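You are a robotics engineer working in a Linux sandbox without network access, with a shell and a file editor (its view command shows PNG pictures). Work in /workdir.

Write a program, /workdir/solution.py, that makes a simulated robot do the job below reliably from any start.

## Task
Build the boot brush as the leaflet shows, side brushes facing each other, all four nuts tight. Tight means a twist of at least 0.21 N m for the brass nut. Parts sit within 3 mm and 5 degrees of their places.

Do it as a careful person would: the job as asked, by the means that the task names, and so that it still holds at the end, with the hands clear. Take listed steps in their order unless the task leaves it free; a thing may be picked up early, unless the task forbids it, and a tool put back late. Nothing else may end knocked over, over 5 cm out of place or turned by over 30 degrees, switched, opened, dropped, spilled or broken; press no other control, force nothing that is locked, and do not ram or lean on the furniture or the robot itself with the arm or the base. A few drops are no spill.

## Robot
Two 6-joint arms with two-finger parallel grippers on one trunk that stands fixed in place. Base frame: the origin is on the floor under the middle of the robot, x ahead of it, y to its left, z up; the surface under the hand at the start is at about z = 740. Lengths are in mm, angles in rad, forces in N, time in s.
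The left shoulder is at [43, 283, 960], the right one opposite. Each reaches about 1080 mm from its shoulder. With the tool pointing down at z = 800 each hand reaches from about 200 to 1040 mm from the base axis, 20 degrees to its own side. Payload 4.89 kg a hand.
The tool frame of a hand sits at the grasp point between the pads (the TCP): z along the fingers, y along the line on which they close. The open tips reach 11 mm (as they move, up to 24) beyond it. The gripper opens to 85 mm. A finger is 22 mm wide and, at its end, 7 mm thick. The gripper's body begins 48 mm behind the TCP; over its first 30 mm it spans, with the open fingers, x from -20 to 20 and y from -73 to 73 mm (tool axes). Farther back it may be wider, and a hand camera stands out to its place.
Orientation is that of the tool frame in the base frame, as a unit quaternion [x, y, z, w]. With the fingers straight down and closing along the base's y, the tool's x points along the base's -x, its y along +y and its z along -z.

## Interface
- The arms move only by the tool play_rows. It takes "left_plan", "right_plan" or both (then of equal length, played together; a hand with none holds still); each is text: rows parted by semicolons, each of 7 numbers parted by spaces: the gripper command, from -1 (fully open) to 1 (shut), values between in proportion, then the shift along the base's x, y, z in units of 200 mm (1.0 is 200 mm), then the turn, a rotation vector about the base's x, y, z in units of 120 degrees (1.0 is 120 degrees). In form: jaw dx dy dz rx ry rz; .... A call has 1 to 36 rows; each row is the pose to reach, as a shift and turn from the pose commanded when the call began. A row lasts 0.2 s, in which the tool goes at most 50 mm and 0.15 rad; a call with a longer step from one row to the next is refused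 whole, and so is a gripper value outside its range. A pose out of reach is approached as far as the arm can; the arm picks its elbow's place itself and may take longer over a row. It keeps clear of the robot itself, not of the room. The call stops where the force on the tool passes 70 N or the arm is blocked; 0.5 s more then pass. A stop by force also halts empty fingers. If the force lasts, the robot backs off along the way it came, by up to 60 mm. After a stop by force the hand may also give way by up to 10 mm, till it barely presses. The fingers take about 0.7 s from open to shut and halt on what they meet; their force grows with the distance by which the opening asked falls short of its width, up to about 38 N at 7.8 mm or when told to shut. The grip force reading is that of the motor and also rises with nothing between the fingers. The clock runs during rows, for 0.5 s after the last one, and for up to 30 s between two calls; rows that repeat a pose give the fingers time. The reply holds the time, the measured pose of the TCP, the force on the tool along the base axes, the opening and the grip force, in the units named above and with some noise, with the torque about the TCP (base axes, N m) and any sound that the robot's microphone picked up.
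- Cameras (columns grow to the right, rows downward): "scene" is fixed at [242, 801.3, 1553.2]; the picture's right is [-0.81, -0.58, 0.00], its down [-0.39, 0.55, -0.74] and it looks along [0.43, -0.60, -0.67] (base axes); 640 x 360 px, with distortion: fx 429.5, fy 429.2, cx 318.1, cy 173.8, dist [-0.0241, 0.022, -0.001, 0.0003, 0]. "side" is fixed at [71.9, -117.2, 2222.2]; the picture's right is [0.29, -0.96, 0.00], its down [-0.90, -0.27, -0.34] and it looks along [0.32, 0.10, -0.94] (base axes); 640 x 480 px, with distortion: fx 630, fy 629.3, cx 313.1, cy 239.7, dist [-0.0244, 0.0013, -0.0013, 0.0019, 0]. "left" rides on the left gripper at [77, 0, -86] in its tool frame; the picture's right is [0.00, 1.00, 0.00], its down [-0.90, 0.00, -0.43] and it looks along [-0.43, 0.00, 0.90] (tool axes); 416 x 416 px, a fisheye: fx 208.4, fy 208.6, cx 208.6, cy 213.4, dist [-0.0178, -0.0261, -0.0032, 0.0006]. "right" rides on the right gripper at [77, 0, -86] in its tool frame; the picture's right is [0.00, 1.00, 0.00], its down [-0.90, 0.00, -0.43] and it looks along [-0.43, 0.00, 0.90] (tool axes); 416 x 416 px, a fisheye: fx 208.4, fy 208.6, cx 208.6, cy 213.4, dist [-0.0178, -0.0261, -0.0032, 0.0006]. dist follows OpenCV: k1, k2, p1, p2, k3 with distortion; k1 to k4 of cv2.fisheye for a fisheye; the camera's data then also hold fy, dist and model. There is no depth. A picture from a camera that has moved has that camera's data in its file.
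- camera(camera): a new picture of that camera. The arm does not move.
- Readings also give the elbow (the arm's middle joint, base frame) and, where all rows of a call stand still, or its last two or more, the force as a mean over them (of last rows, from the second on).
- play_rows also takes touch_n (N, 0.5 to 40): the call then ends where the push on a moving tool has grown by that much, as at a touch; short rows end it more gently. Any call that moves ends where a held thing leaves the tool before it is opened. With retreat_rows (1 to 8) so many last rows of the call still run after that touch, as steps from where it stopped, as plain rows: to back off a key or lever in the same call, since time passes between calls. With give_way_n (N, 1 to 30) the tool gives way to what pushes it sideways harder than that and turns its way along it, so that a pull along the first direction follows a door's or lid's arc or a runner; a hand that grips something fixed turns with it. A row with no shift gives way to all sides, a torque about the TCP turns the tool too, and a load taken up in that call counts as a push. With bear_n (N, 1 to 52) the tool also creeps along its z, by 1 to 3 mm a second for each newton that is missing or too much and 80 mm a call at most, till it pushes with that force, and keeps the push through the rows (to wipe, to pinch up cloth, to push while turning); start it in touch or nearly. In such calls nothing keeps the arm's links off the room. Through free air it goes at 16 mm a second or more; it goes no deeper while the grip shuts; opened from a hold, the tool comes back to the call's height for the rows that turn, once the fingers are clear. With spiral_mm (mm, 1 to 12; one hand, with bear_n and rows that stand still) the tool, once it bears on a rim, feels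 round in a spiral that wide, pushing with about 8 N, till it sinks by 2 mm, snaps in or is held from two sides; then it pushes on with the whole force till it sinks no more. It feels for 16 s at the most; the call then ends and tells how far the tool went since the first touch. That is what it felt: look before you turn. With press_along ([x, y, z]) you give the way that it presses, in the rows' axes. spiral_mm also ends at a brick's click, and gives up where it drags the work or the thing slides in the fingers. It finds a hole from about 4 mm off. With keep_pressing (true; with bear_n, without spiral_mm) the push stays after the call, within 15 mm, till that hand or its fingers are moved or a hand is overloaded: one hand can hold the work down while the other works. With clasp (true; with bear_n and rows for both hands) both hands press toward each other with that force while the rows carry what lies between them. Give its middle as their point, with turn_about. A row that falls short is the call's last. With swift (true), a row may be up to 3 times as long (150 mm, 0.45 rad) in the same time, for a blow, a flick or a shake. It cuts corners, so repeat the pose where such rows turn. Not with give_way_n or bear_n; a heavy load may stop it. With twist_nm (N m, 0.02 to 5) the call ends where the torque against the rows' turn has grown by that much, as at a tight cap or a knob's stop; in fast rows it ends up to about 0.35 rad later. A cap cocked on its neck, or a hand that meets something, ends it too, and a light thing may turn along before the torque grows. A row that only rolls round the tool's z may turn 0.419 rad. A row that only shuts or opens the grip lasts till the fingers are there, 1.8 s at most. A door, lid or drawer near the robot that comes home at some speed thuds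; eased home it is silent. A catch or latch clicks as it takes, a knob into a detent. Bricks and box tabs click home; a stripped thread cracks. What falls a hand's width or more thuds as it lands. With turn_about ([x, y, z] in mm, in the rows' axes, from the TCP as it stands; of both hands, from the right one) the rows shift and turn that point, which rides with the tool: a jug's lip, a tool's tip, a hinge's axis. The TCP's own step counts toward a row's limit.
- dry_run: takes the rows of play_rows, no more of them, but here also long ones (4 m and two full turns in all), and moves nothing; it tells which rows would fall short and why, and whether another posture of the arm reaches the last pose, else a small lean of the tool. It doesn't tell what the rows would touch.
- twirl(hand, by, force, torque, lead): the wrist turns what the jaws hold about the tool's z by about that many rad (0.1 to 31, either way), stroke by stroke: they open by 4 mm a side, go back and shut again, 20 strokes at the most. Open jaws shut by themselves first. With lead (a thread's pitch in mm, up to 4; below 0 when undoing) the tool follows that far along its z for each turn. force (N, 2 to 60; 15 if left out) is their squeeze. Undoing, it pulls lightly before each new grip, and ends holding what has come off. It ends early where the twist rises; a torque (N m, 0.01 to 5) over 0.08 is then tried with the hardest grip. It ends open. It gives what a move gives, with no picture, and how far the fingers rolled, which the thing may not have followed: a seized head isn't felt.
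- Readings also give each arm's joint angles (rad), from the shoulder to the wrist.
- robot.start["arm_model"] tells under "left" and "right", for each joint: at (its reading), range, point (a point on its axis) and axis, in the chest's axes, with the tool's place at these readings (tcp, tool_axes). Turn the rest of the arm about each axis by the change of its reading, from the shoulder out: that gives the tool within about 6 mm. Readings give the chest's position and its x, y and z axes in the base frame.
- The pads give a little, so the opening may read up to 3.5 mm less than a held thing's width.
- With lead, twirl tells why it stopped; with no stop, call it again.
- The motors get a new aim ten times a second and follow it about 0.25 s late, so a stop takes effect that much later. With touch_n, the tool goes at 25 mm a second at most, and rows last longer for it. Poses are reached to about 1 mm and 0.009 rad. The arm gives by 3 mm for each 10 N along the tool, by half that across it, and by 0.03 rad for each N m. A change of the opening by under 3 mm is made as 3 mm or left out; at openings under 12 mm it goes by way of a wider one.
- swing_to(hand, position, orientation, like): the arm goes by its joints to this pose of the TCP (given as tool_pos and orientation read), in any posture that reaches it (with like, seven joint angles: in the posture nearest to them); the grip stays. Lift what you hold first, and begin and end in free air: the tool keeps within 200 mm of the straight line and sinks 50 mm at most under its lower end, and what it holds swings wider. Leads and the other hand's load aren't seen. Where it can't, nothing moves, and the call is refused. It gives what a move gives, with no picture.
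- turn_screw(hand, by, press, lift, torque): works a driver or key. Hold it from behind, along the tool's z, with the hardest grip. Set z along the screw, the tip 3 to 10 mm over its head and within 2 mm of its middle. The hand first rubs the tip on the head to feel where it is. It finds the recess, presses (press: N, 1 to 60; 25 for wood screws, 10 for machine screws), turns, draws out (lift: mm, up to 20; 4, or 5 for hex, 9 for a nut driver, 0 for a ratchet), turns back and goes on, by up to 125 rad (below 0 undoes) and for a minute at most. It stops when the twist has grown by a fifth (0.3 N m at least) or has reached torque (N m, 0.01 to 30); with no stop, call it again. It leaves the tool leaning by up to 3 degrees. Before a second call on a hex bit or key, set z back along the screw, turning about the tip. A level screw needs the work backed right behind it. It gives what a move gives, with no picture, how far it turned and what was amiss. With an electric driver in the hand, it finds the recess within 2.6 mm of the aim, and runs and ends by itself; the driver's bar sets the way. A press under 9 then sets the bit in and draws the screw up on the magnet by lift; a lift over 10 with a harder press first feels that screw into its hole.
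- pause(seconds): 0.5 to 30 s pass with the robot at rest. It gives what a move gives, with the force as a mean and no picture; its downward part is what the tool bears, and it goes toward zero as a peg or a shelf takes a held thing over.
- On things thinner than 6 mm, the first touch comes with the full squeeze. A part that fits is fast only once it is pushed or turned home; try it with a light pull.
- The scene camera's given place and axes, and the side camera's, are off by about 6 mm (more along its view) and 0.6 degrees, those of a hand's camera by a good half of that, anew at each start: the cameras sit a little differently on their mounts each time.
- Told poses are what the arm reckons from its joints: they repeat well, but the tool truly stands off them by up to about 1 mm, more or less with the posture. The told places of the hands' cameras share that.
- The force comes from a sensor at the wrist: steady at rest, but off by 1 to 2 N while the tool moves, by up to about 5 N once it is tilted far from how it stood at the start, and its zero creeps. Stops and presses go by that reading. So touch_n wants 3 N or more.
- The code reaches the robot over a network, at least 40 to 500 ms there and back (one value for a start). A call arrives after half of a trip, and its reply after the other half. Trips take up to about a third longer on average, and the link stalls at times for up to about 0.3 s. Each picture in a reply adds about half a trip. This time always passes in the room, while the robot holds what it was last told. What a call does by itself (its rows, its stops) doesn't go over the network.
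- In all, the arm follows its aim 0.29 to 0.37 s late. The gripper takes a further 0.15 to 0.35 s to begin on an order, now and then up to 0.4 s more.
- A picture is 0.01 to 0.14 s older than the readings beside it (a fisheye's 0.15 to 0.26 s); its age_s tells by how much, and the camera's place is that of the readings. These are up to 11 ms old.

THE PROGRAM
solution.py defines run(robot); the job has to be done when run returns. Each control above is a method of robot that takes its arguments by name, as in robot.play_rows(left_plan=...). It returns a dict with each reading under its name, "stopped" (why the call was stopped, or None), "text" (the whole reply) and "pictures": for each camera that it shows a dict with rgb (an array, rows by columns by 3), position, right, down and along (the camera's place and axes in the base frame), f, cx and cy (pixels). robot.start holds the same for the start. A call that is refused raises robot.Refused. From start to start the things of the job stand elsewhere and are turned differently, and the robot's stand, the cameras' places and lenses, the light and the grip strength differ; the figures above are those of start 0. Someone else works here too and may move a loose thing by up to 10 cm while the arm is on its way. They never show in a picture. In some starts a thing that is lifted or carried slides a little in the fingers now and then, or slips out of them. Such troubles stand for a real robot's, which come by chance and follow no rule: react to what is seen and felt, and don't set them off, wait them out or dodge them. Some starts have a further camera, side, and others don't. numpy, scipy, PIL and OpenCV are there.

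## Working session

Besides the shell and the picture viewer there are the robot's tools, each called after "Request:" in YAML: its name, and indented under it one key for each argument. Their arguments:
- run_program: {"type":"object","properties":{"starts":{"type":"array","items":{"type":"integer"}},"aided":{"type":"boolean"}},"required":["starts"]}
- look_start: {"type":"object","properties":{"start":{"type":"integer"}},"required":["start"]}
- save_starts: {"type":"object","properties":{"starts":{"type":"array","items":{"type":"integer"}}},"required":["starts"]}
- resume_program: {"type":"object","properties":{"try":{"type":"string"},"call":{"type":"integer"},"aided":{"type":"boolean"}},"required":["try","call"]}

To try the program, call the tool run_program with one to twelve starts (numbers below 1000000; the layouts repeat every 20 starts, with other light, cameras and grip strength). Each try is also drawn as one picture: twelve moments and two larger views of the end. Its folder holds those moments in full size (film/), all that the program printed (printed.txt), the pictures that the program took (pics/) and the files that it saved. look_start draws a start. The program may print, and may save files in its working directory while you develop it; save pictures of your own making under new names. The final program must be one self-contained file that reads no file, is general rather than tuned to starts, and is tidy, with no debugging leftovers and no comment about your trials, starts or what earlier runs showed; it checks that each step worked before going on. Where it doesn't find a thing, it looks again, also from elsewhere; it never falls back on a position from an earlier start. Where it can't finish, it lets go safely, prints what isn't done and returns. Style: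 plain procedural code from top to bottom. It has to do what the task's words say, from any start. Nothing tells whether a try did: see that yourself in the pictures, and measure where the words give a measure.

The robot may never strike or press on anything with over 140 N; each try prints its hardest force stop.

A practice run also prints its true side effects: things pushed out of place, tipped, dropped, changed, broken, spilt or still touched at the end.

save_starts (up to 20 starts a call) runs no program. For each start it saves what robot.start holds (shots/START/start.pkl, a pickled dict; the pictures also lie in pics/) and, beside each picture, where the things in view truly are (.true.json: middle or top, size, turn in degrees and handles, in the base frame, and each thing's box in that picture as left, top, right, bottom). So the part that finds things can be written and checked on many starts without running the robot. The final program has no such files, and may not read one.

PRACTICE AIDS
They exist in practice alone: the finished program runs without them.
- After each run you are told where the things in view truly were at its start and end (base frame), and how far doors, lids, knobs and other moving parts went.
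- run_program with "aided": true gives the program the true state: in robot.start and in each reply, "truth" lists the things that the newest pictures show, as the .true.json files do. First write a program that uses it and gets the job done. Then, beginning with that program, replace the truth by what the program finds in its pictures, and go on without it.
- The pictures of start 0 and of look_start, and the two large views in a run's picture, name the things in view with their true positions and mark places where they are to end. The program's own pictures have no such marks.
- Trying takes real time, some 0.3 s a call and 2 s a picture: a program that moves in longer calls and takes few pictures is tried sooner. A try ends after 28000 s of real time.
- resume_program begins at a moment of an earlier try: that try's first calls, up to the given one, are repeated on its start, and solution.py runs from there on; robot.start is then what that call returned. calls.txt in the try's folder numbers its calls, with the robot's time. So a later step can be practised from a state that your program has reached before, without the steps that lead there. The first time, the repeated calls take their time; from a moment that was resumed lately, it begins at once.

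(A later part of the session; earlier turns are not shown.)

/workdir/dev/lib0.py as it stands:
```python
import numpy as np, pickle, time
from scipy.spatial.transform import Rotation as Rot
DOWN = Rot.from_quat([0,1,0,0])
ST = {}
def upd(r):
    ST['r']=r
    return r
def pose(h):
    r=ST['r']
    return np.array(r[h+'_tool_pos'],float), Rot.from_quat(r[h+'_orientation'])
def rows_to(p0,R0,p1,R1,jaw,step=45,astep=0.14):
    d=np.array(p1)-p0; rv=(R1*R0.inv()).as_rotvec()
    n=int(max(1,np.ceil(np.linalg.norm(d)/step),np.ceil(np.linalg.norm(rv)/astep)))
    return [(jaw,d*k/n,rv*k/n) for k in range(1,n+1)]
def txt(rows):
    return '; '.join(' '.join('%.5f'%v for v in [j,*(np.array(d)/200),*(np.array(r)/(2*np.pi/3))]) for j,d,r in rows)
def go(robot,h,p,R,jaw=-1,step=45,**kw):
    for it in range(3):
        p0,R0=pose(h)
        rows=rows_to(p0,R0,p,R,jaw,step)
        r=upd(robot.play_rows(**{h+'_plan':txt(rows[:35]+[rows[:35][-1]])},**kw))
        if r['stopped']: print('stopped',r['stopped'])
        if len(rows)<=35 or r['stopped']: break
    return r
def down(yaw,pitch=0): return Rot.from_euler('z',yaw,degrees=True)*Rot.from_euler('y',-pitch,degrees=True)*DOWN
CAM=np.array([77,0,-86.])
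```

View /workdir/dev/m.png

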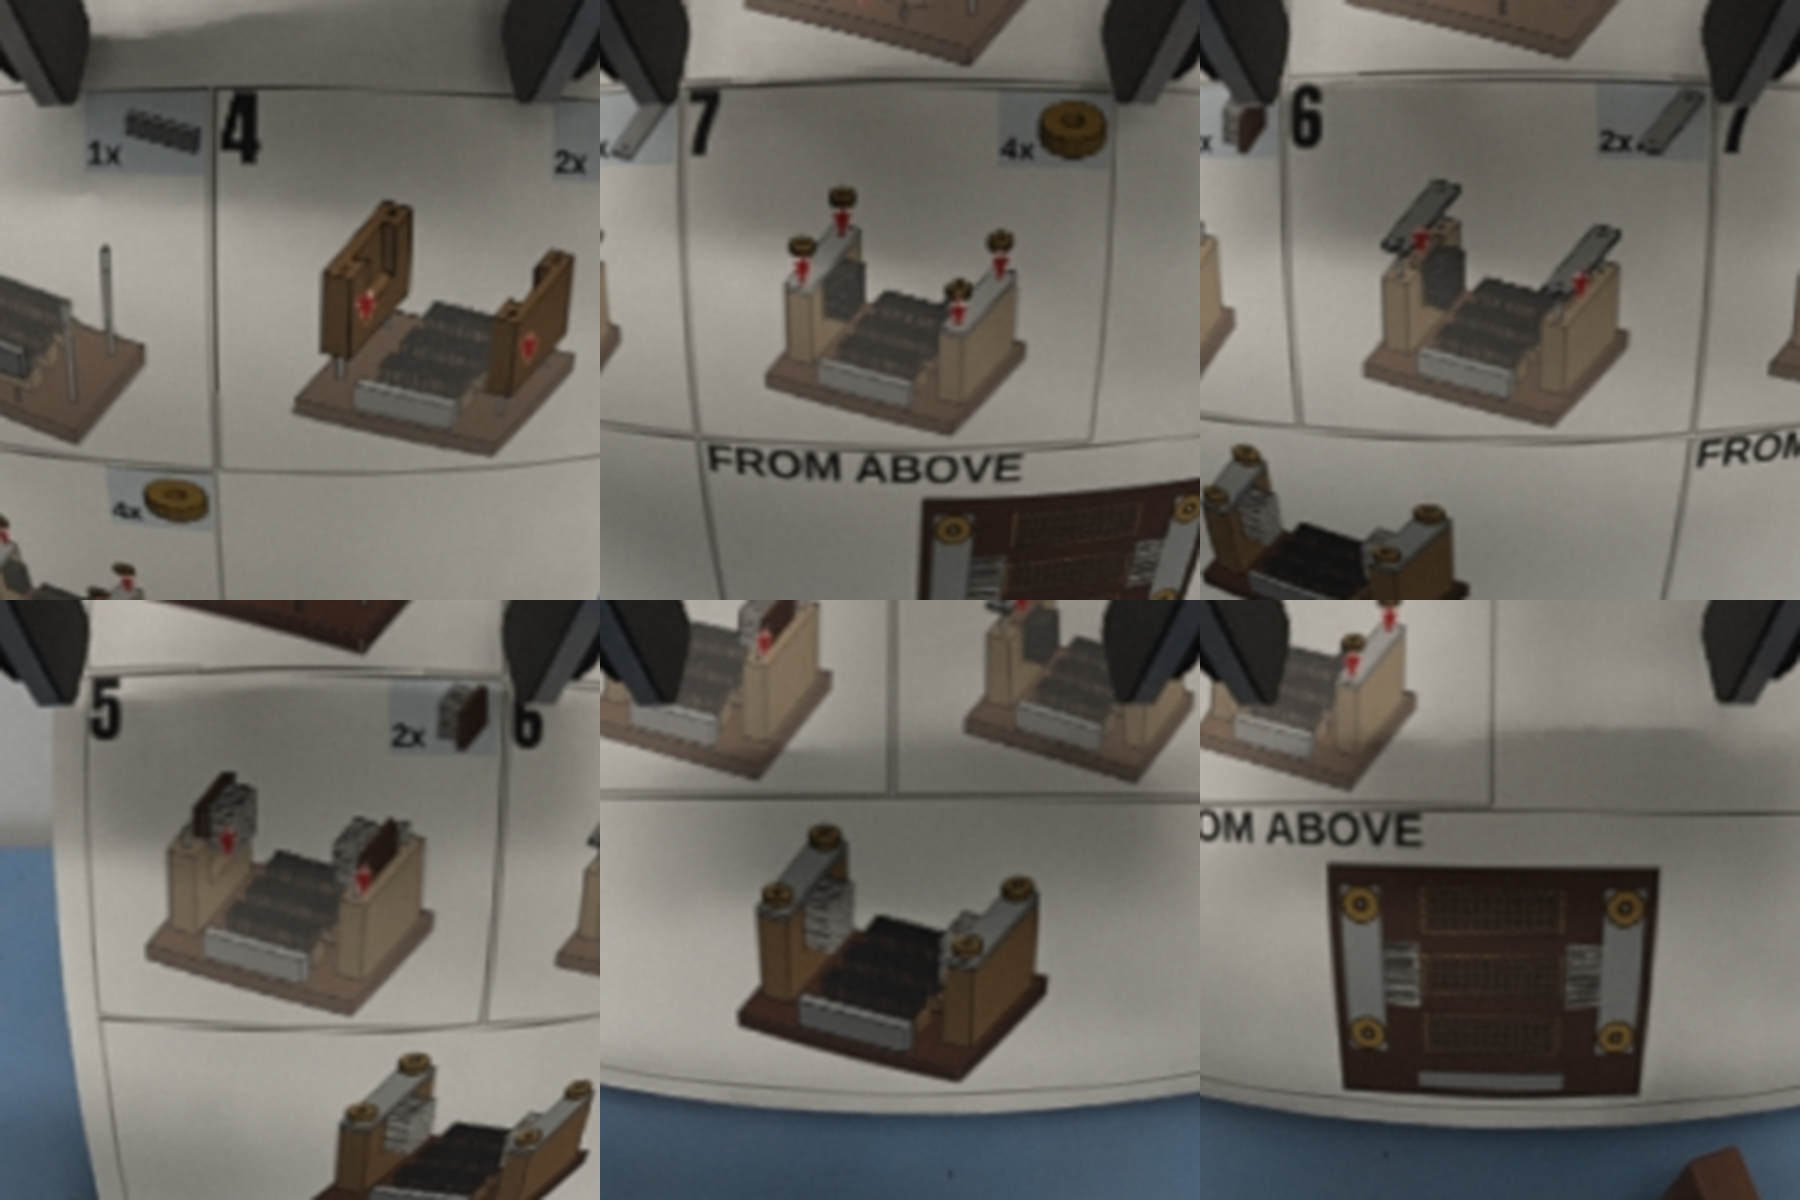

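```bash
cd /workdir; cat > dev/x2.py <<'E'
def view(robot,h,target,yaw,elev,dist,tag,off=-8):
    # camera looks at target from given heading (yaw deg), elev = angle from vertical
    R=down(yaw,elev-25.4-off)
    d=Rot.from_euler('z',yaw,degrees=True).apply([np.sin(np.radians(elev)),0,-np.cos(np.radians(elev))])
    cp=np.array(target)-d*dist
    p=cp-R.apply(CAM)
    p0,R0=pose(h)
    y0=np.degrees(np.arctan2(*(-R0.as_matrix()[:2,0])[::-1]))
    if abs(y0-yaw)>170:
        go(robot,h,(p0+p)/2+[0,0,30],down((y0+yaw)/2))
    r=go(robot,h,p,R)
    r=robot.camera(camera=h)
    LOG.append((tag,h,r['pictures'][h],ST['r'][h+'_tool_pos'],ST['r'][h+'_orientation'],r['truth']))
    print(len(LOG)-1,tag,p.round(0),pose(h)[0])
LOG=[]
def up(robot,h,z=960):
    p0,R0=pose(h); go(robot,h,[p0[0],p0[1],max(z,p0[2])],R0)
def run(robot):
    upd(robot.start)
    T=robot.start['truth']
    go(robot,'right',[500,-550,1060],DOWN)
    b=np.array([528,-51,760.])
    for yaw in (-150,-90,-45,0,45,90,150):
        view(robot,'left',b,yaw,15,280,'base')
    for yaw in (90,0,-90):
        view(robot,'left',b+[0,0,50],yaw,50,280,'base')
    up(robot,'left')
    for yaw in (-90,0,90):
        view(robot,'left',[549,205,845],yaw,12,150,'cheek')
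    for yaw in (150,90,0,-90):
        view(robot,'left',[549,205,820],yaw,50,190,'cheek')
    up(robot,'left')
    for yaw,el in ((-90,10),(0,10),(90,10),(90,60),(0,60)):
        view(robot,'left',[489,482,770],yaw,el,150,'sole')
    up(robot,'left')
    for yaw,el in ((-90,10),(0,10),(90,10),(-90,55)):
        view(robot,'left',[704,270,765],yaw,el,150,'heel')
    up(robot,'left')
    for yaw,el in ((-90,10),(0,10),(90,10)):
        view(robot,'left',[437,330,748],yaw,el,160,'rail')
    up(robot,'left')
    go(robot,'left',[500,450,1000],DOWN)
    go(robot,'right',[650,-300,1000],DOWN)
    for yaw,el in ((-90,10),(0,10),(90,10),(150,10),(90,45),(-90,40)):
        view(robot,'right',[686,-138,790],yaw,el,160,'side')
    up(robot,'right')
    for yaw,el in ((-90,10),(0,10),(90,10),(90,50)):
        view(robot,'right',[342,-273,754],yaw,el,140,'nut')
    up(robot,'right')
    pickle.dump(LOG,open('log.pkl','wb'))
E
cat dev/lib0.py dev/x2.py > solution.py
```

```text
(no output)
```

Request:
run_program:
  starts: [17]
  aided: true

```text
start 17: the program ran to its end; ended at 148 s after 90 calls; force stops 0; side effects: none; picture: runs/004_start17/film.png
truly, at the start (base frame, mm): boot brush base middle [528.0, -51.0, 817.0], turned -90.0 degrees; sole brush middle [373.0, -181.0, 760.0], turned -102.0 degrees; sole brush middle [432.0, 158.0, 760.0], turned -88.0 degrees; sole brush middle [489.0, 482.0, 760.0], turned -173.0 degrees; heel bar middle [704.0, 270.0, 757.0], turned -89.0 degrees; wooden cheek middle [571.0, -376.0, 792.0], turned -102.0 degrees; side brush middle [699.0, -323.0, 769.0], turned 173.0 degrees; top rail middle [460.0, -480.0, 744.0], turned -100.0 degrees; wooden cheek middle [549.0, 205.0, 792.0], turned 5.0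 degrees; side brush middle [686.0, -138.0, 769.0], turned -80.0 degrees; top rail middle [437.0, 294.0, 744.0], turned -77.0 degrees; brass nut middle [342.0, -273.0, 747.0], turned 85.0 degrees; brass nut middle [558.0, -224.0, 747.0], turned -124.0 degrees; brass nut middle [619.0, -281.0, 747.0], turned -37.0 degrees; brass nut middle [696.0, 17.0, 747.0], turned 124.0 degrees; boot brush leaflet middle [845.0, -5.0, 873.0], turned -91.0 degrees
truly, at the end (base frame, mm): boot brush base middle [530.0, -55.0, 817.0], turned -93.0 degrees; sole brush middle [373.0, -181.0, 760.0], turned -102.0 degrees; sole brush middle [432.0, 158.0, 760.0], turned -88.0 degrees; sole brush middle [489.0, 482.0, 760.0], turned -173.0 degrees; heel bar middle [704.0, 270.0, 757.0], turned -89.0 degrees; wooden cheek middle [571.0, -376.0, 792.0], turned -102.0 degrees; side brush middle [699.0, -323.0, 769.0], turned 173.0 degrees; top rail middle [460.0, -480.0, 744.0], turned -100.0 degrees; wooden cheek middle [549.0, 205.0, 792.0], turned 5.0 degrees; side brush middle [686.0, -138.0, 769.0], turned -80.0 degrees; top rail middle [506.0, 346.0, 744.0], turned -74.0 degrees; brass nut middle [342.0, -273.0, 747.0], turned 85.0 degrees; brass nut middle [558.0, -224.0, 747.0], turned -124.0 degrees; brass nut middle [619.0, -281.0, 747.0], turned -37.0 degrees; brass nut middle [696.0, 17.0, 747.0], turned 124.0 degrees
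0 base [527. -51. 941.] [526.6 -51.3 941.6]
1 base [528. -52. 941.] [528.4 -51.6 941.1]
2 base [529. -52. 941.] [528.8 -51.7 941. ]
3 base [529. -51. 941.] [528.7 -51.6 941.1]
4 base [529. -50. 941.] [528.9 -50.3 942.3]
5 base [528. -50. 941.] [528.4 -49.9 940.8]
6 base [527. -51. 941.] [527.7 -48.6 940.7]
7 base [ 528. -154.  959.] [ 528.2 -154.4  959.2]
8 base [425. -51. 959.] [425.1 -51.6 959.6]
9 base [528.  52. 959.] [527.6  53.  958.9]
10 cheek [549. 168. 899.] [548.9 167.  899. ]
11 cheek [586. 205. 899.] [586.2 205.9 898.5]
12 cheek [549. 242. 899.] [549.3 242.3 898.8]
13 cheek [579. 188. 911.] [578.5 187.7 911.8]
14 cheek [549. 171. 911.] [548.8 170.5 910.8]
15 cheek [515. 205. 911.] [515.3 205.2 911.1]
16 cheek [549. 239. 911.] [548.9 239.4 911.7]
17 sole [489. 443. 823.] [489.5 442.5 822.7]
18 sole [528. 482. 823.] [528.  481.5 822.5]
19 sole [489. 521. 823.] [488.8 521.6 822.7]
20 sole [489. 467. 834.] [489.  466.7 833.7]
21 sole [474. 482. 834.] [476.4 479.9 833.9]
22 heel [704. 231. 818.] [703.7 230.5 817.6]
23 heel [743. 270. 818.] [743.5 270.2 817.6]
24 heel [704. 309. 818.] [703.8 309.3 817.7]
25 heel [704. 279. 830.] [704.  279.1 830.4]
26 rail [437. 293. 810.] [436.8 292.5 809.9]
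27 rail [474. 330. 810.] [474.8 330.1 810.6]
28 rail [437. 367. 810.] [436.7 367.3 810.3]
29 side [ 686. -175.  852.] [ 686.1 -175.7  852.2]
30 side [ 723. -138.  852.] [ 724.  -138.3  852.4]
31 side [ 686. -101.  852.] [ 686.1 -100.4  852.4]
32 side [ 654. -119.  852.] [ 653.1 -119.3  852.8]
33 side [ 686. -143.  863.] [ 685.9 -143.2  862.7]
34 side [ 686. -139.  863.] [ 686.2 -139.4  862.7]
35 nut [ 342. -314.  797.] [ 342.3 -313.4  796.8]
36 nut [ 383. -273.  797.] [ 382.5 -273.3  796.7]
37 nut [ 342. -232.  797.] [ 342.1 -232.   796.9]
38 nut [ 342. -269.  813.] [ 342.4 -268.9  812.9]
```

```bash
cd /workdir; cat > dev/vl.py <<'E'
import pickle,sys
from PIL import Image, ImageDraw
L=pickle.load(open(sys.argv[1],'rb')); cols=int(sys.argv[2]); sc=float(sys.argv[3]); crop=tuple(map(int,sys.argv[4].split(',')))
idx=list(map(int,sys.argv[5:]))
w,h=int((crop[2]-crop[0])*sc),int((crop[3]-crop[1])*sc)
W=Image.new('RGB',(w*cols,h*((len(idx)+cols-1)//cols)))
for k,i in enumerate(idx):
    j=Image.fromarray(L[i][2]['rgb']).crop(crop).resize((w,h),Image.LANCZOS)
    ImageDraw.Draw(j).text((3,3),f'{i} {L[i][0]}',fill=(255,255,0))
    W.paste(j,(w*(k%cols),h*(k//cols)))
W.save('/workdir/dev/m.png')
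E
ls runs/004_start17; python3 dev/vl.py runs/004_start17/log.pkl 2 3 58,30,358,300 1 3 5 8
```

```text
calls.txt
film
film.png
log.pkl
pics
printed.txt
solution.py
```

View /workdir/dev/m.png

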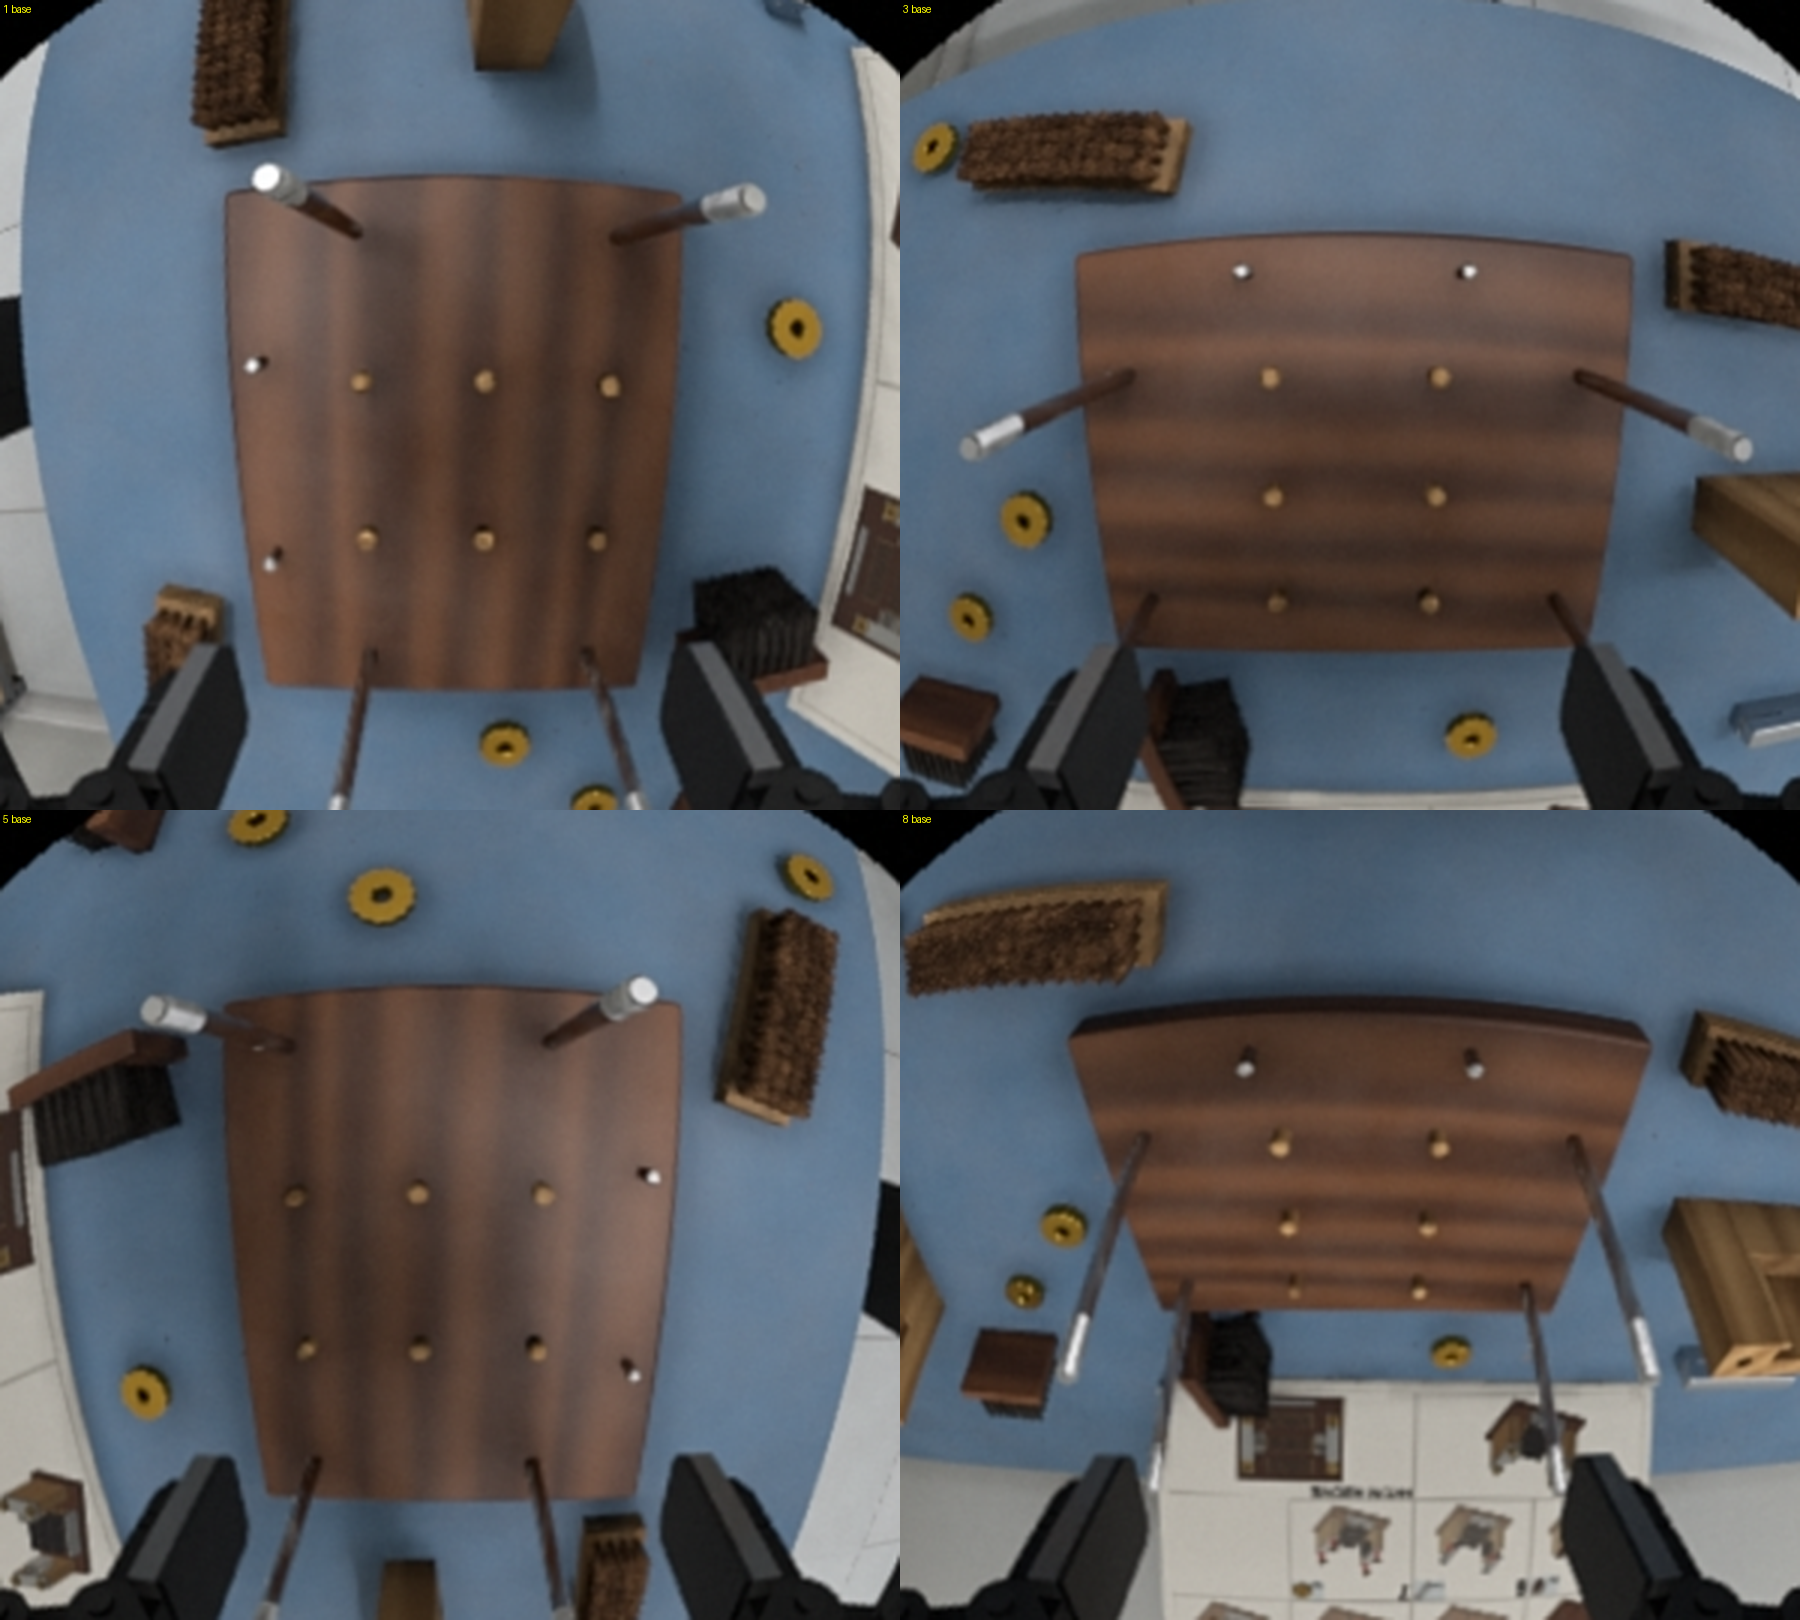

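```bash
cd /workdir; python3 dev/vl.py runs/004_start17/log.pkl 3 2.5 88,50,328,290 10 11 12 13 14 15
```

```text
(no output)
```

View /workdir/dev/m.png

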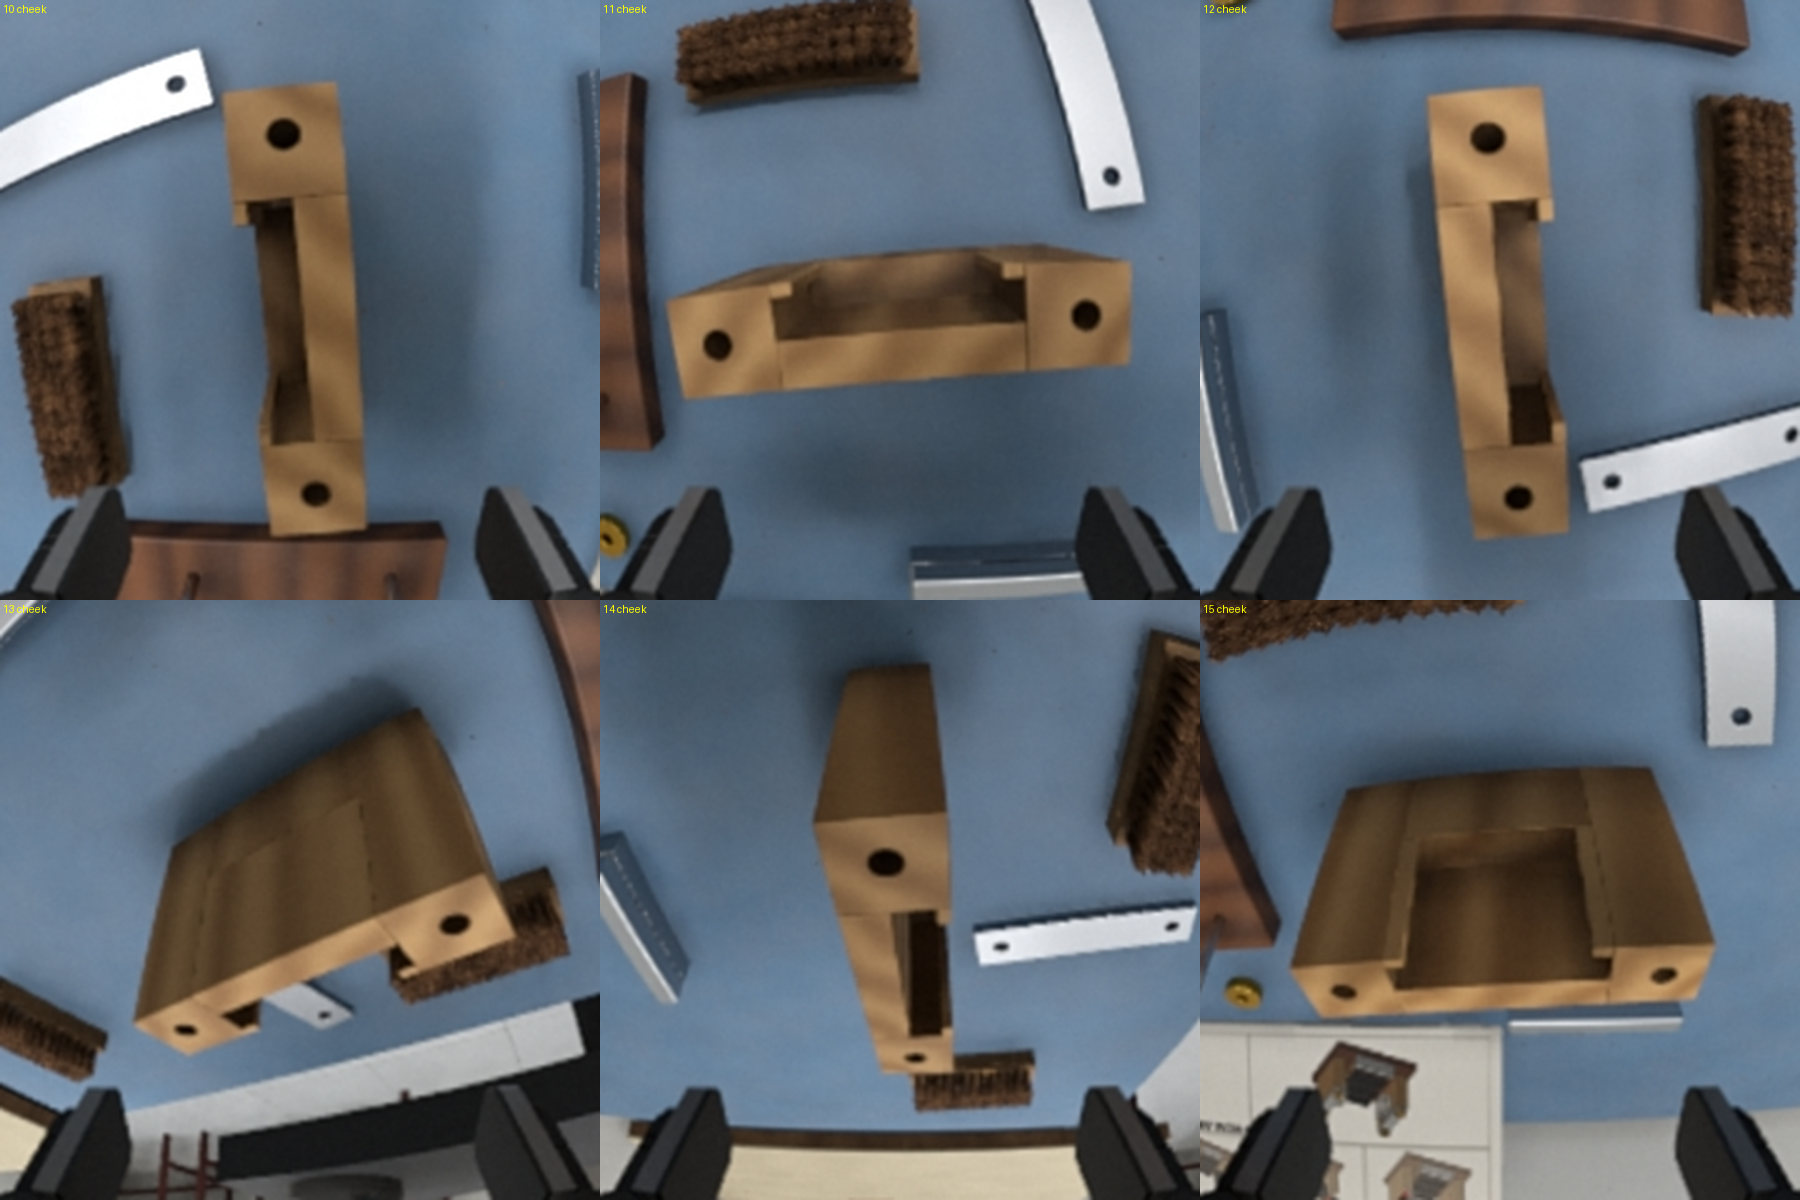

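```bash
cd /workdir; python3 dev/vl.py runs/004_start17/log.pkl 4 2.2 108,80,308,280 17 18 20 21 22 23 25 28 29 30 31 32 33 34 36 38; mv dev/m.png dev/m2.png
```

```text
(no output)
```

View /workdir/dev/m2.png

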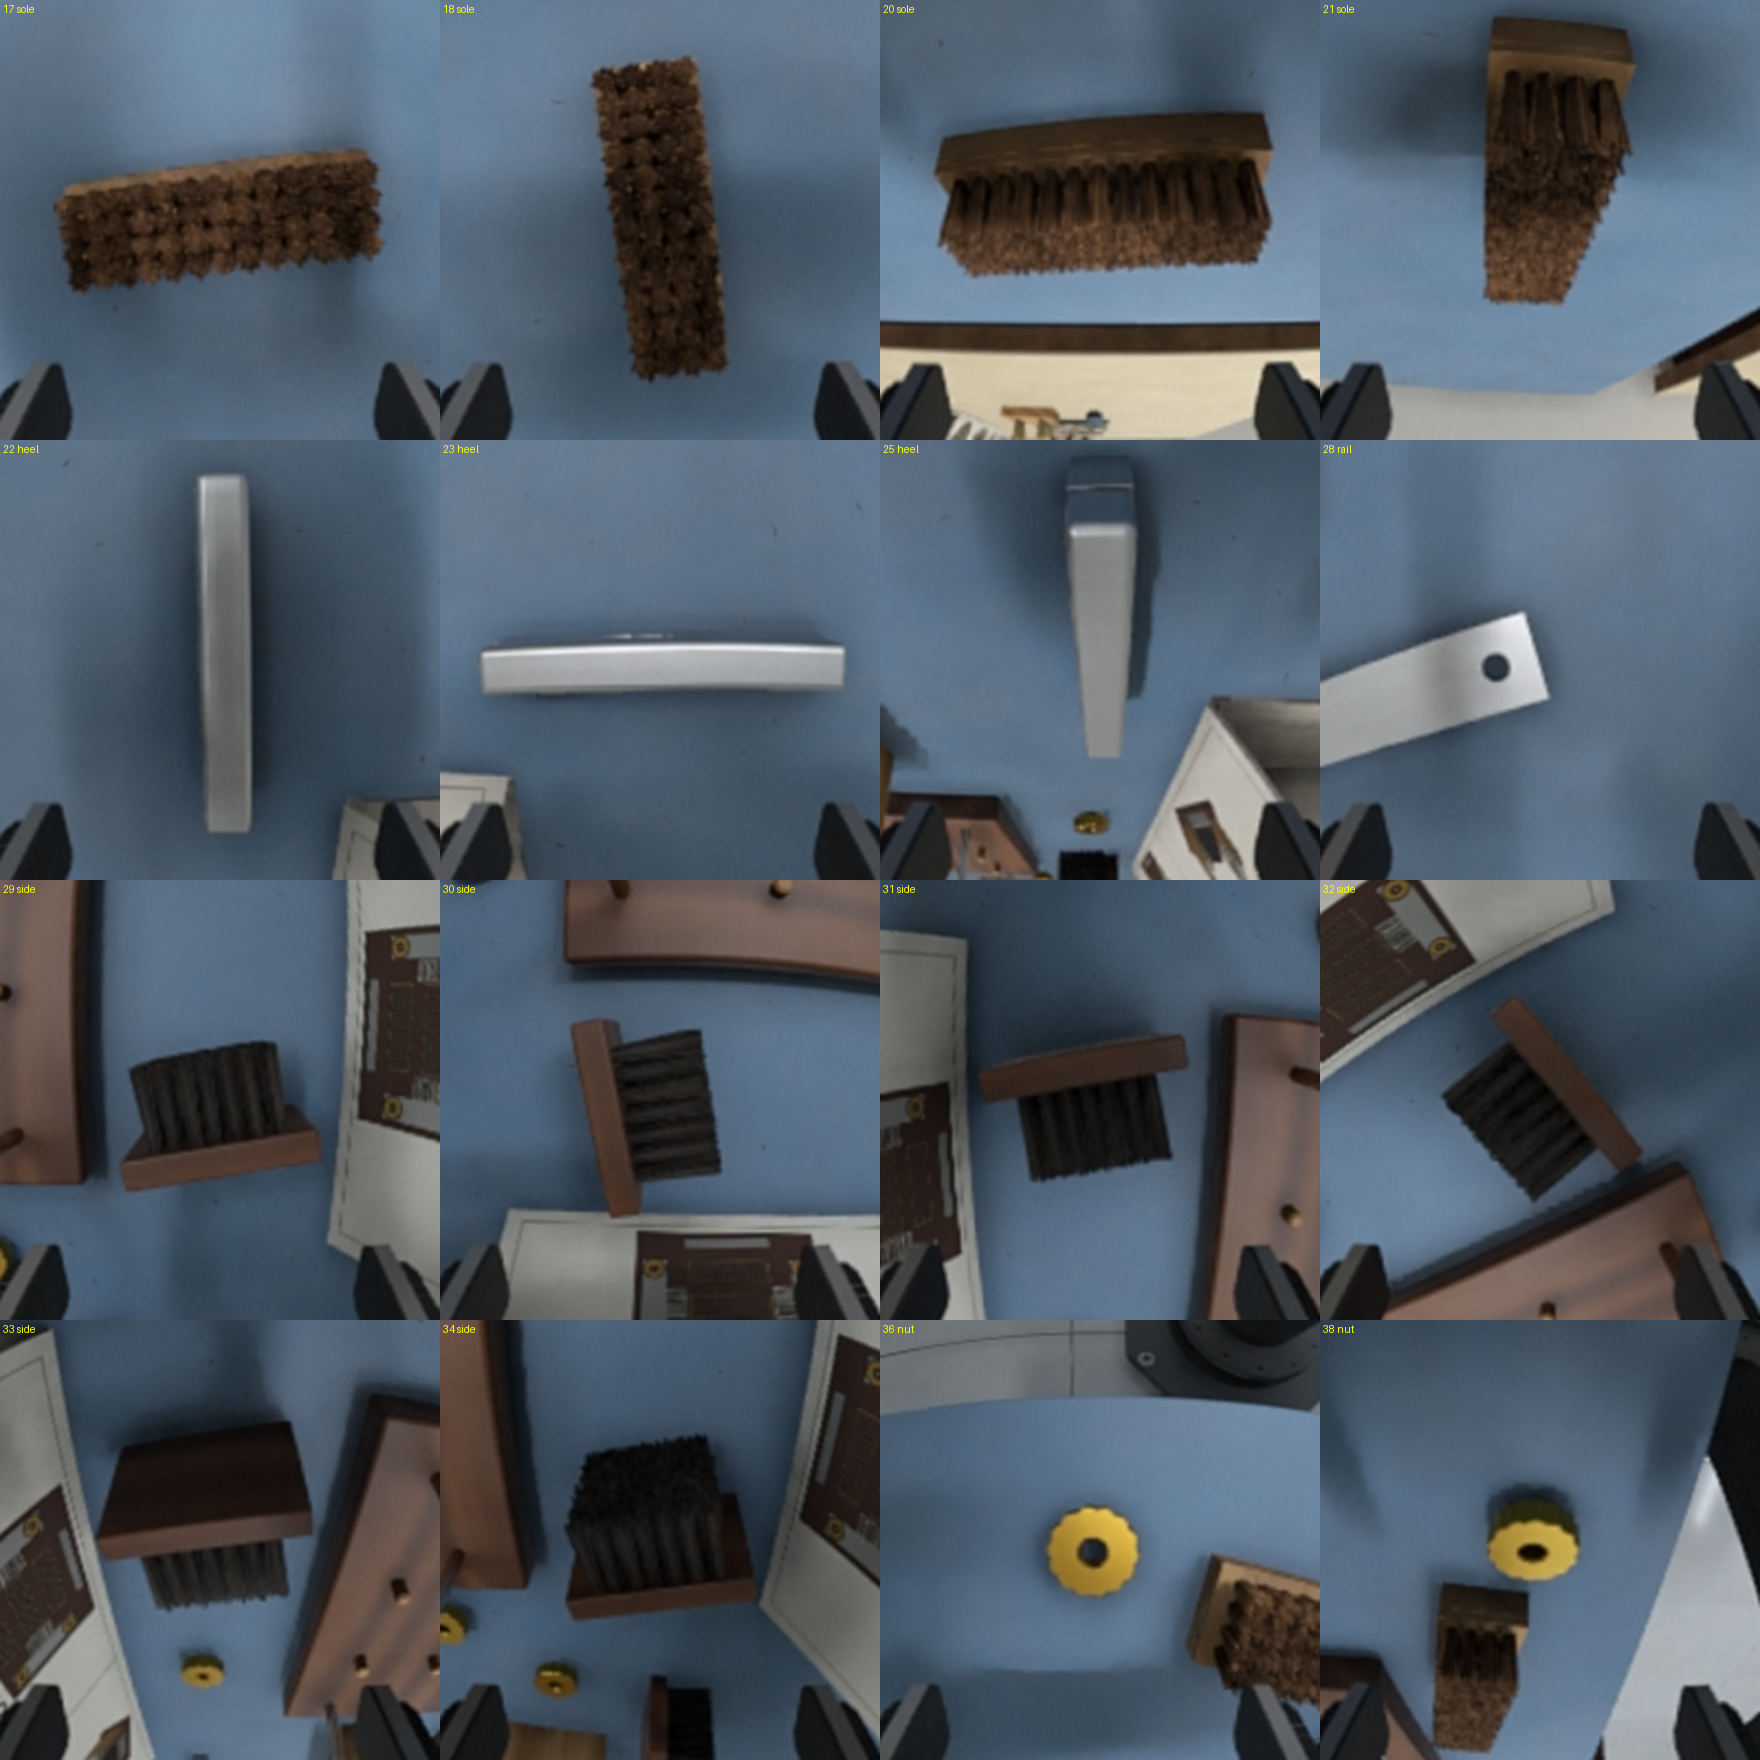

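```bash
cd /workdir; cat > dev/cam.py <<'E'
import numpy as np, cv2
from scipy.spatial.transform import Rotation as Rot
def mkcam(pic,he=np.zeros(6)):
    R=np.stack([pic['right'],pic['down'],pic['along']],1).astype(float)
    u,_,vt=np.linalg.svd(R); R=u@vt
    c=np.array(pic['position'],float)+R@he[3:]
    R=R@Rot.from_rotvec(he[:3]).as_matrix()
    return dict(c=c,R=R,f=np.array([pic['f'],pic.get('fy',pic['f'])]),o=np.array([pic['cx'],pic['cy']]),k=np.array(pic.get('dist',np.zeros(5))),fish=pic.get('model')=='fisheye',rgb=pic['rgb'])
def project(cam,P):
    X=(np.asarray(P,float)-cam['c'])@cam['R']; k=cam['k']
    if cam['fish']:
        r=np.hypot(X[...,0],X[...,1])+1e-9; t=np.arctan2(r,X[...,2]); t2=np.minimum(t,1.3)**2
        s=t*(1+t2*(k[0]+t2*(k[1]+t2*(k[2]+t2*k[3]))))/r
        return X[...,:2]*s[...,None]*cam['f']+cam['o']
    z=np.maximum(X[...,2],1); x=X[...,0]/z; y=X[...,1]/z; r2=np.minimum(x*x+y*y,2)
    g=1+r2*(k[0]+r2*(k[1]+r2*k[4]))
    return np.stack([x*g+2*k[2]*x*y+k[3]*(r2+2*x*x),y*g+k[2]*(r2+2*y*y)+2*k[3]*x*y],-1)*cam['f']+cam['o']
def rays(cam,uv):
    m=(np.asarray(uv,float)-cam['o'])/cam['f']; k=cam['k']
    td=np.linalg.norm(m,axis=-1)+1e-9; t=td.copy()
    for _ in range(8):
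        t2=t*t; t=td/(1+t2*(k[0]+t2*(k[1]+t2*(k[2]+t2*k[3]))))
    d=np.concatenate([m*(np.sin(t)/td)[...,None],np.cos(t)[...,None]],-1)
    return d@cam['R'].T
def ortho(cam,org,ex,ey,hw,hh,res):
    xs=np.arange(-hw,hw+res/2,res); ys=np.arange(-hh,hh+res/2,res)
    P=np.asarray(org)+xs[None,:,None]*np.asarray(ex)+ys[:,None,None]*np.asarray(ey)
    uv=project(cam,P).astype(np.float32)
    return cv2.remap(cam['rgb'],uv[...,0],uv[...,1],cv2.INTER_CUBIC)
E
cat > dev/ba1.py <<'E'
import sys,pickle; sys.path.insert(0,'/workdir/dev')
from cam import *
from scipy.optimize import least_squares
L=pickle.load(open('/workdir/runs/004_start17/log.pkl','rb'))
for i in range(0,39): 
    b=[t for t in L[i][5] if 'base' in t['name']]
    print(i,[(x['centre'],x['yaw']) for x in b],end='; ')
print()
# triangulate from clicks (view: px in montage)
def px(x,y,k): return np.array([ (x-900*(k%2)+0.5)/3+58-0.5,(y-810*(k//2)+0.5)/3+30-0.5])
obs={ 'pin+':{1:(252,365),3:(1469,271),5:(633,1376),8:(1476,1071)},
'pin-':{1:(270,565),3:(1241,271),5:(653,1177),8:(1245,1069)},
'p0+':{1:(360,382),3:(1441,377),5:(538,1351),8:(1440,1148)},
'p0-':{1:(366,540),3:(1270,378),5:(544,1195),8:(1280,1148)},
'p1+':{1:(484,382),3:(1437,497),5:(420,1351),8:(1428,1227)},
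'p1-':{1:(484,541),3:(1272,497),5:(418,1194),8:(1289,1227)},
'p2+':{1:(610,386),3:(1430,604),5:(306,1350),8:(1419,1293)},
'p2-':{1:(598,542),3:(1276,603),5:(294,1197),8:(1294,1293)},
's0+':{1:(266,179),3:(1742,448)},
's0-':{3:(970,448),5:(643,991)},
's1+':{1:(752,200),8:(1557,1480)},
's1-':{5:(153,1011),8:(1154,1486)},
'c0-':{1:(267,686),3:(1076,256),5:(682,1005),8:(1069,1040)},
'c0+':{1:(226,196),3:(1632,256),5:(635,1497),8:(1652,1045)},
'c1+':{1:(684,194),5:(266,1494),8:(1552,1310)},
'c1-':{1:(637,687),5:(222,1003),8:(1162,1308)},
}
K={1:0,3:1,5:2,8:3}
names=list(obs)
def res(x):
    he=x[:6]; r=[]
    cams={v:mkcam(L[v][2],he) for v in K}
    for n,P in zip(names,x[6:].reshape(-1,3)):
        for v,p in obs[n].items(): r+=list(project(cams[v],P)-px(*p,K[v]))
    return np.r_[r,he[:3]/0.006*0.3,he[3:]/3*0.3]
x=np.r_[np.zeros(6),np.tile([528,-51,780],len(names))]
s=least_squares(res,x)
print(s.x[:6],np.sqrt(np.mean(s.fun**2)))
for n,P in zip(names,s.x[6:].reshape(-1,3)): print(n,(P-[528,-51,740]).round(1))
E
python3 dev/ba1.py
```

```text
0 [([528.0, -51.0, 817.0], -90.0)]; 1 [([528.0, -51.0, 817.0], -90.0)]; 2 [([528.0, -51.0, 817.0], -90.0)]; 3 [([528.0, -51.0, 817.0], -90.0)]; 4 [([528.0, -51.0, 817.0], -90.0)]; 5 [([528.0, -51.0, 817.0], -90.0)]; 6 [([528.0, -51.0, 817.0], -90.0)]; 7 [([528.0, -51.0, 817.0], -90.0)]; 8 [([528.0, -51.0, 817.0], -90.0)]; 9 [([528.0, -51.0, 817.0], -90.0)]; 10 [([528.0, -51.0, 817.0], -90.0)]; 11 [([528.0, -51.0, 817.0], -90.0)]; 12 [([528.0, -51.0, 817.0], -90.0)]; 13 [([528.0, -51.0, 817.0], -90.0)]; 14 [([528.0, -51.0, 817.0], -90.0)]; 15 [([528.0, -51.0, 817.0], -90.0)]; 16 [([528.0, -51.0, 817.0], -90.0)]; 17 [([528.0, -51.0, 817.0], -90.0)]; 18 [([528.0, -51.0, 817.0], -90.0)]; 19 [([528.0, -51.0, 817.0], -90.0)]; 20 [([528.0, -51.0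, 817.0], -90.0)]; 21 [([528.0, -51.0, 817.0], -90.0)]; 22 [([528.0, -51.0, 817.0], -90.0)]; 23 [([528.0, -51.0, 817.0], -90.0)]; 24 [([528.0, -51.0, 817.0], -90.0)]; 25 [([528.0, -51.0, 817.0], -90.0)]; 26 [([528.0, -51.0, 817.0], -90.0)]; 27 [([528.0, -51.0, 817.0], -90.0)]; 28 [([528.0, -51.0, 817.0], -90.0)]; 29 [([528.0, -51.0, 817.0], -90.0)]; 30 [([528.0, -51.0, 817.0], -90.0)]; 31 [([528.0, -51.0, 817.0], -90.0)]; 32 [([530.0, -55.0, 817.0], -93.0)]; 33 [([530.0, -55.0, 817.0], -93.0)]; 34 [([530.0, -55.0, 817.0], -93.0)]; 35 [([530.0, -55.0, 817.0], -93.0)]; 36 [([530.0, -55.0, 817.0], -93.0)]; 37 [([530.0, -55.0, 817.0], -93.0)]; 38 [([530.0, -55.0, 817.0], -93.0)]; 
[ 2.95978916e-04  2.55043033e-03 -2.52690831e-03 -5.44885710e-01
  2.06292721e+00  3.13899157e+00] 0.2110479042986785
pin+ [-83.4  46.4  37.7]
pin- [-83.4 -43.5  38. ]
p0+ [-38.9  36.6  32.8]
p0- [-38.6 -33.3  33.6]
p1+ [12.8 36.4 32.5]
p1- [ 13.1 -33.6  33. ]
p2+ [65.  36.1 32.9]
p2- [ 64.5 -34.   34. ]
s0+ [-41.2  99.9 153.7]
s0- [-41.4 -97.6 153.6]
s1+ [ 72.9 102.  143.1]
s1- [ 69.8 -98.3 149. ]
c0- [ -99.4 -121.2   23.7]
c0+ [-99.2 124.1  23.4]
c1+ [101.3 126.9  16.6]
c1- [  99.9 -123.9   18.7]
```

Request:
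save_starts:
  starts: [20,41,62,83,104,125,146,167,188,209,230,251,272,293,314,335,356,377,398,419]

```text
shots/20: start.pkl, pics/000_scene.true.json, pics/000_right.true.json, pics/000_left.true.json, pics/000_side.true.json
shots/41: start.pkl, pics/000_scene.true.json, pics/000_right.true.json, pics/000_left.true.json, pics/000_side.true.json
shots/62: start.pkl, pics/000_scene.true.json, pics/000_right.true.json, pics/000_left.true.json, pics/000_side.true.json
shots/83: start.pkl, pics/000_scene.true.json, pics/000_right.true.json, pics/000_left.true.json, pics/000_side.true.json
shots/104: start.pkl, pics/000_scene.true.json, pics/000_right.true.json, pics/000_left.true.json, pics/000_side.true.json
shots/125: start.pkl, pics/000_scene.true.json, pics/000_right.true.json, pics/000_left.true.json, pics/000_side.true.json
shots/146: start.pkl, pics/000_scene.true.json, pics/000_right.true.json, pics/000_left.true.json, pics/000_side.true.json
shots/167: start.pkl, pics/000_scene.true.json, pics/000_right.true.json, pics/000_left.true.json, pics/000_side.true.json
shots/188: start.pkl, pics/000_scene.true.json, pics/000_right.true.json, pics/000_left.true.json, pics/000_side.true.json
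shots/209: start.pkl, pics/000_scene.true.json, pics/000_right.true.json, pics/000_left.true.json, pics/000_side.true.json
shots/230: start.pkl, pics/000_scene.true.json, pics/000_right.true.json, pics/000_left.true.json, pics/000_side.true.json
shots/251: start.pkl, pics/000_scene.true.json, pics/000_right.true.json, pics/000_left.true.json, pics/000_side.true.json
shots/272: start.pkl, pics/000_scene.true.json, pics/000_right.true.json, pics/000_left.true.json, pics/000_side.true.json
shots/293: start.pkl, pics/000_scene.true.json, pics/000_right.true.json, pics/000_left.true.json, pics/000_side.true.json
shots/314: start.pkl, pics/000_scene.true.json, pics/000_right.true.json, pics/000_left.true.json, pics/000_side.true.json
shots/335: start.pkl, pics/000_scene.true.json, pics/000_right.true.json, pics/000_left.true.json, pics/000_side.true.json
shots/356: start.pkl, pics/000_scene.true.json, pics/000_right.true.json, pics/000_left.true.json, pics/000_side.true.json
shots/377: start.pkl, pics/000_scene.true.json, pics/000_right.true.json, pics/000_left.true.json, pics/000_side.true.json
shots/398: start.pkl, pics/000_scene.true.json, pics/000_right.true.json, pics/000_left.true.json, pics/000_side.true.json
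shots/419: start.pkl, pics/000_scene.true.json, pics/000_right.true.json, pics/000_left.true.json, pics/000_side.true.json
```

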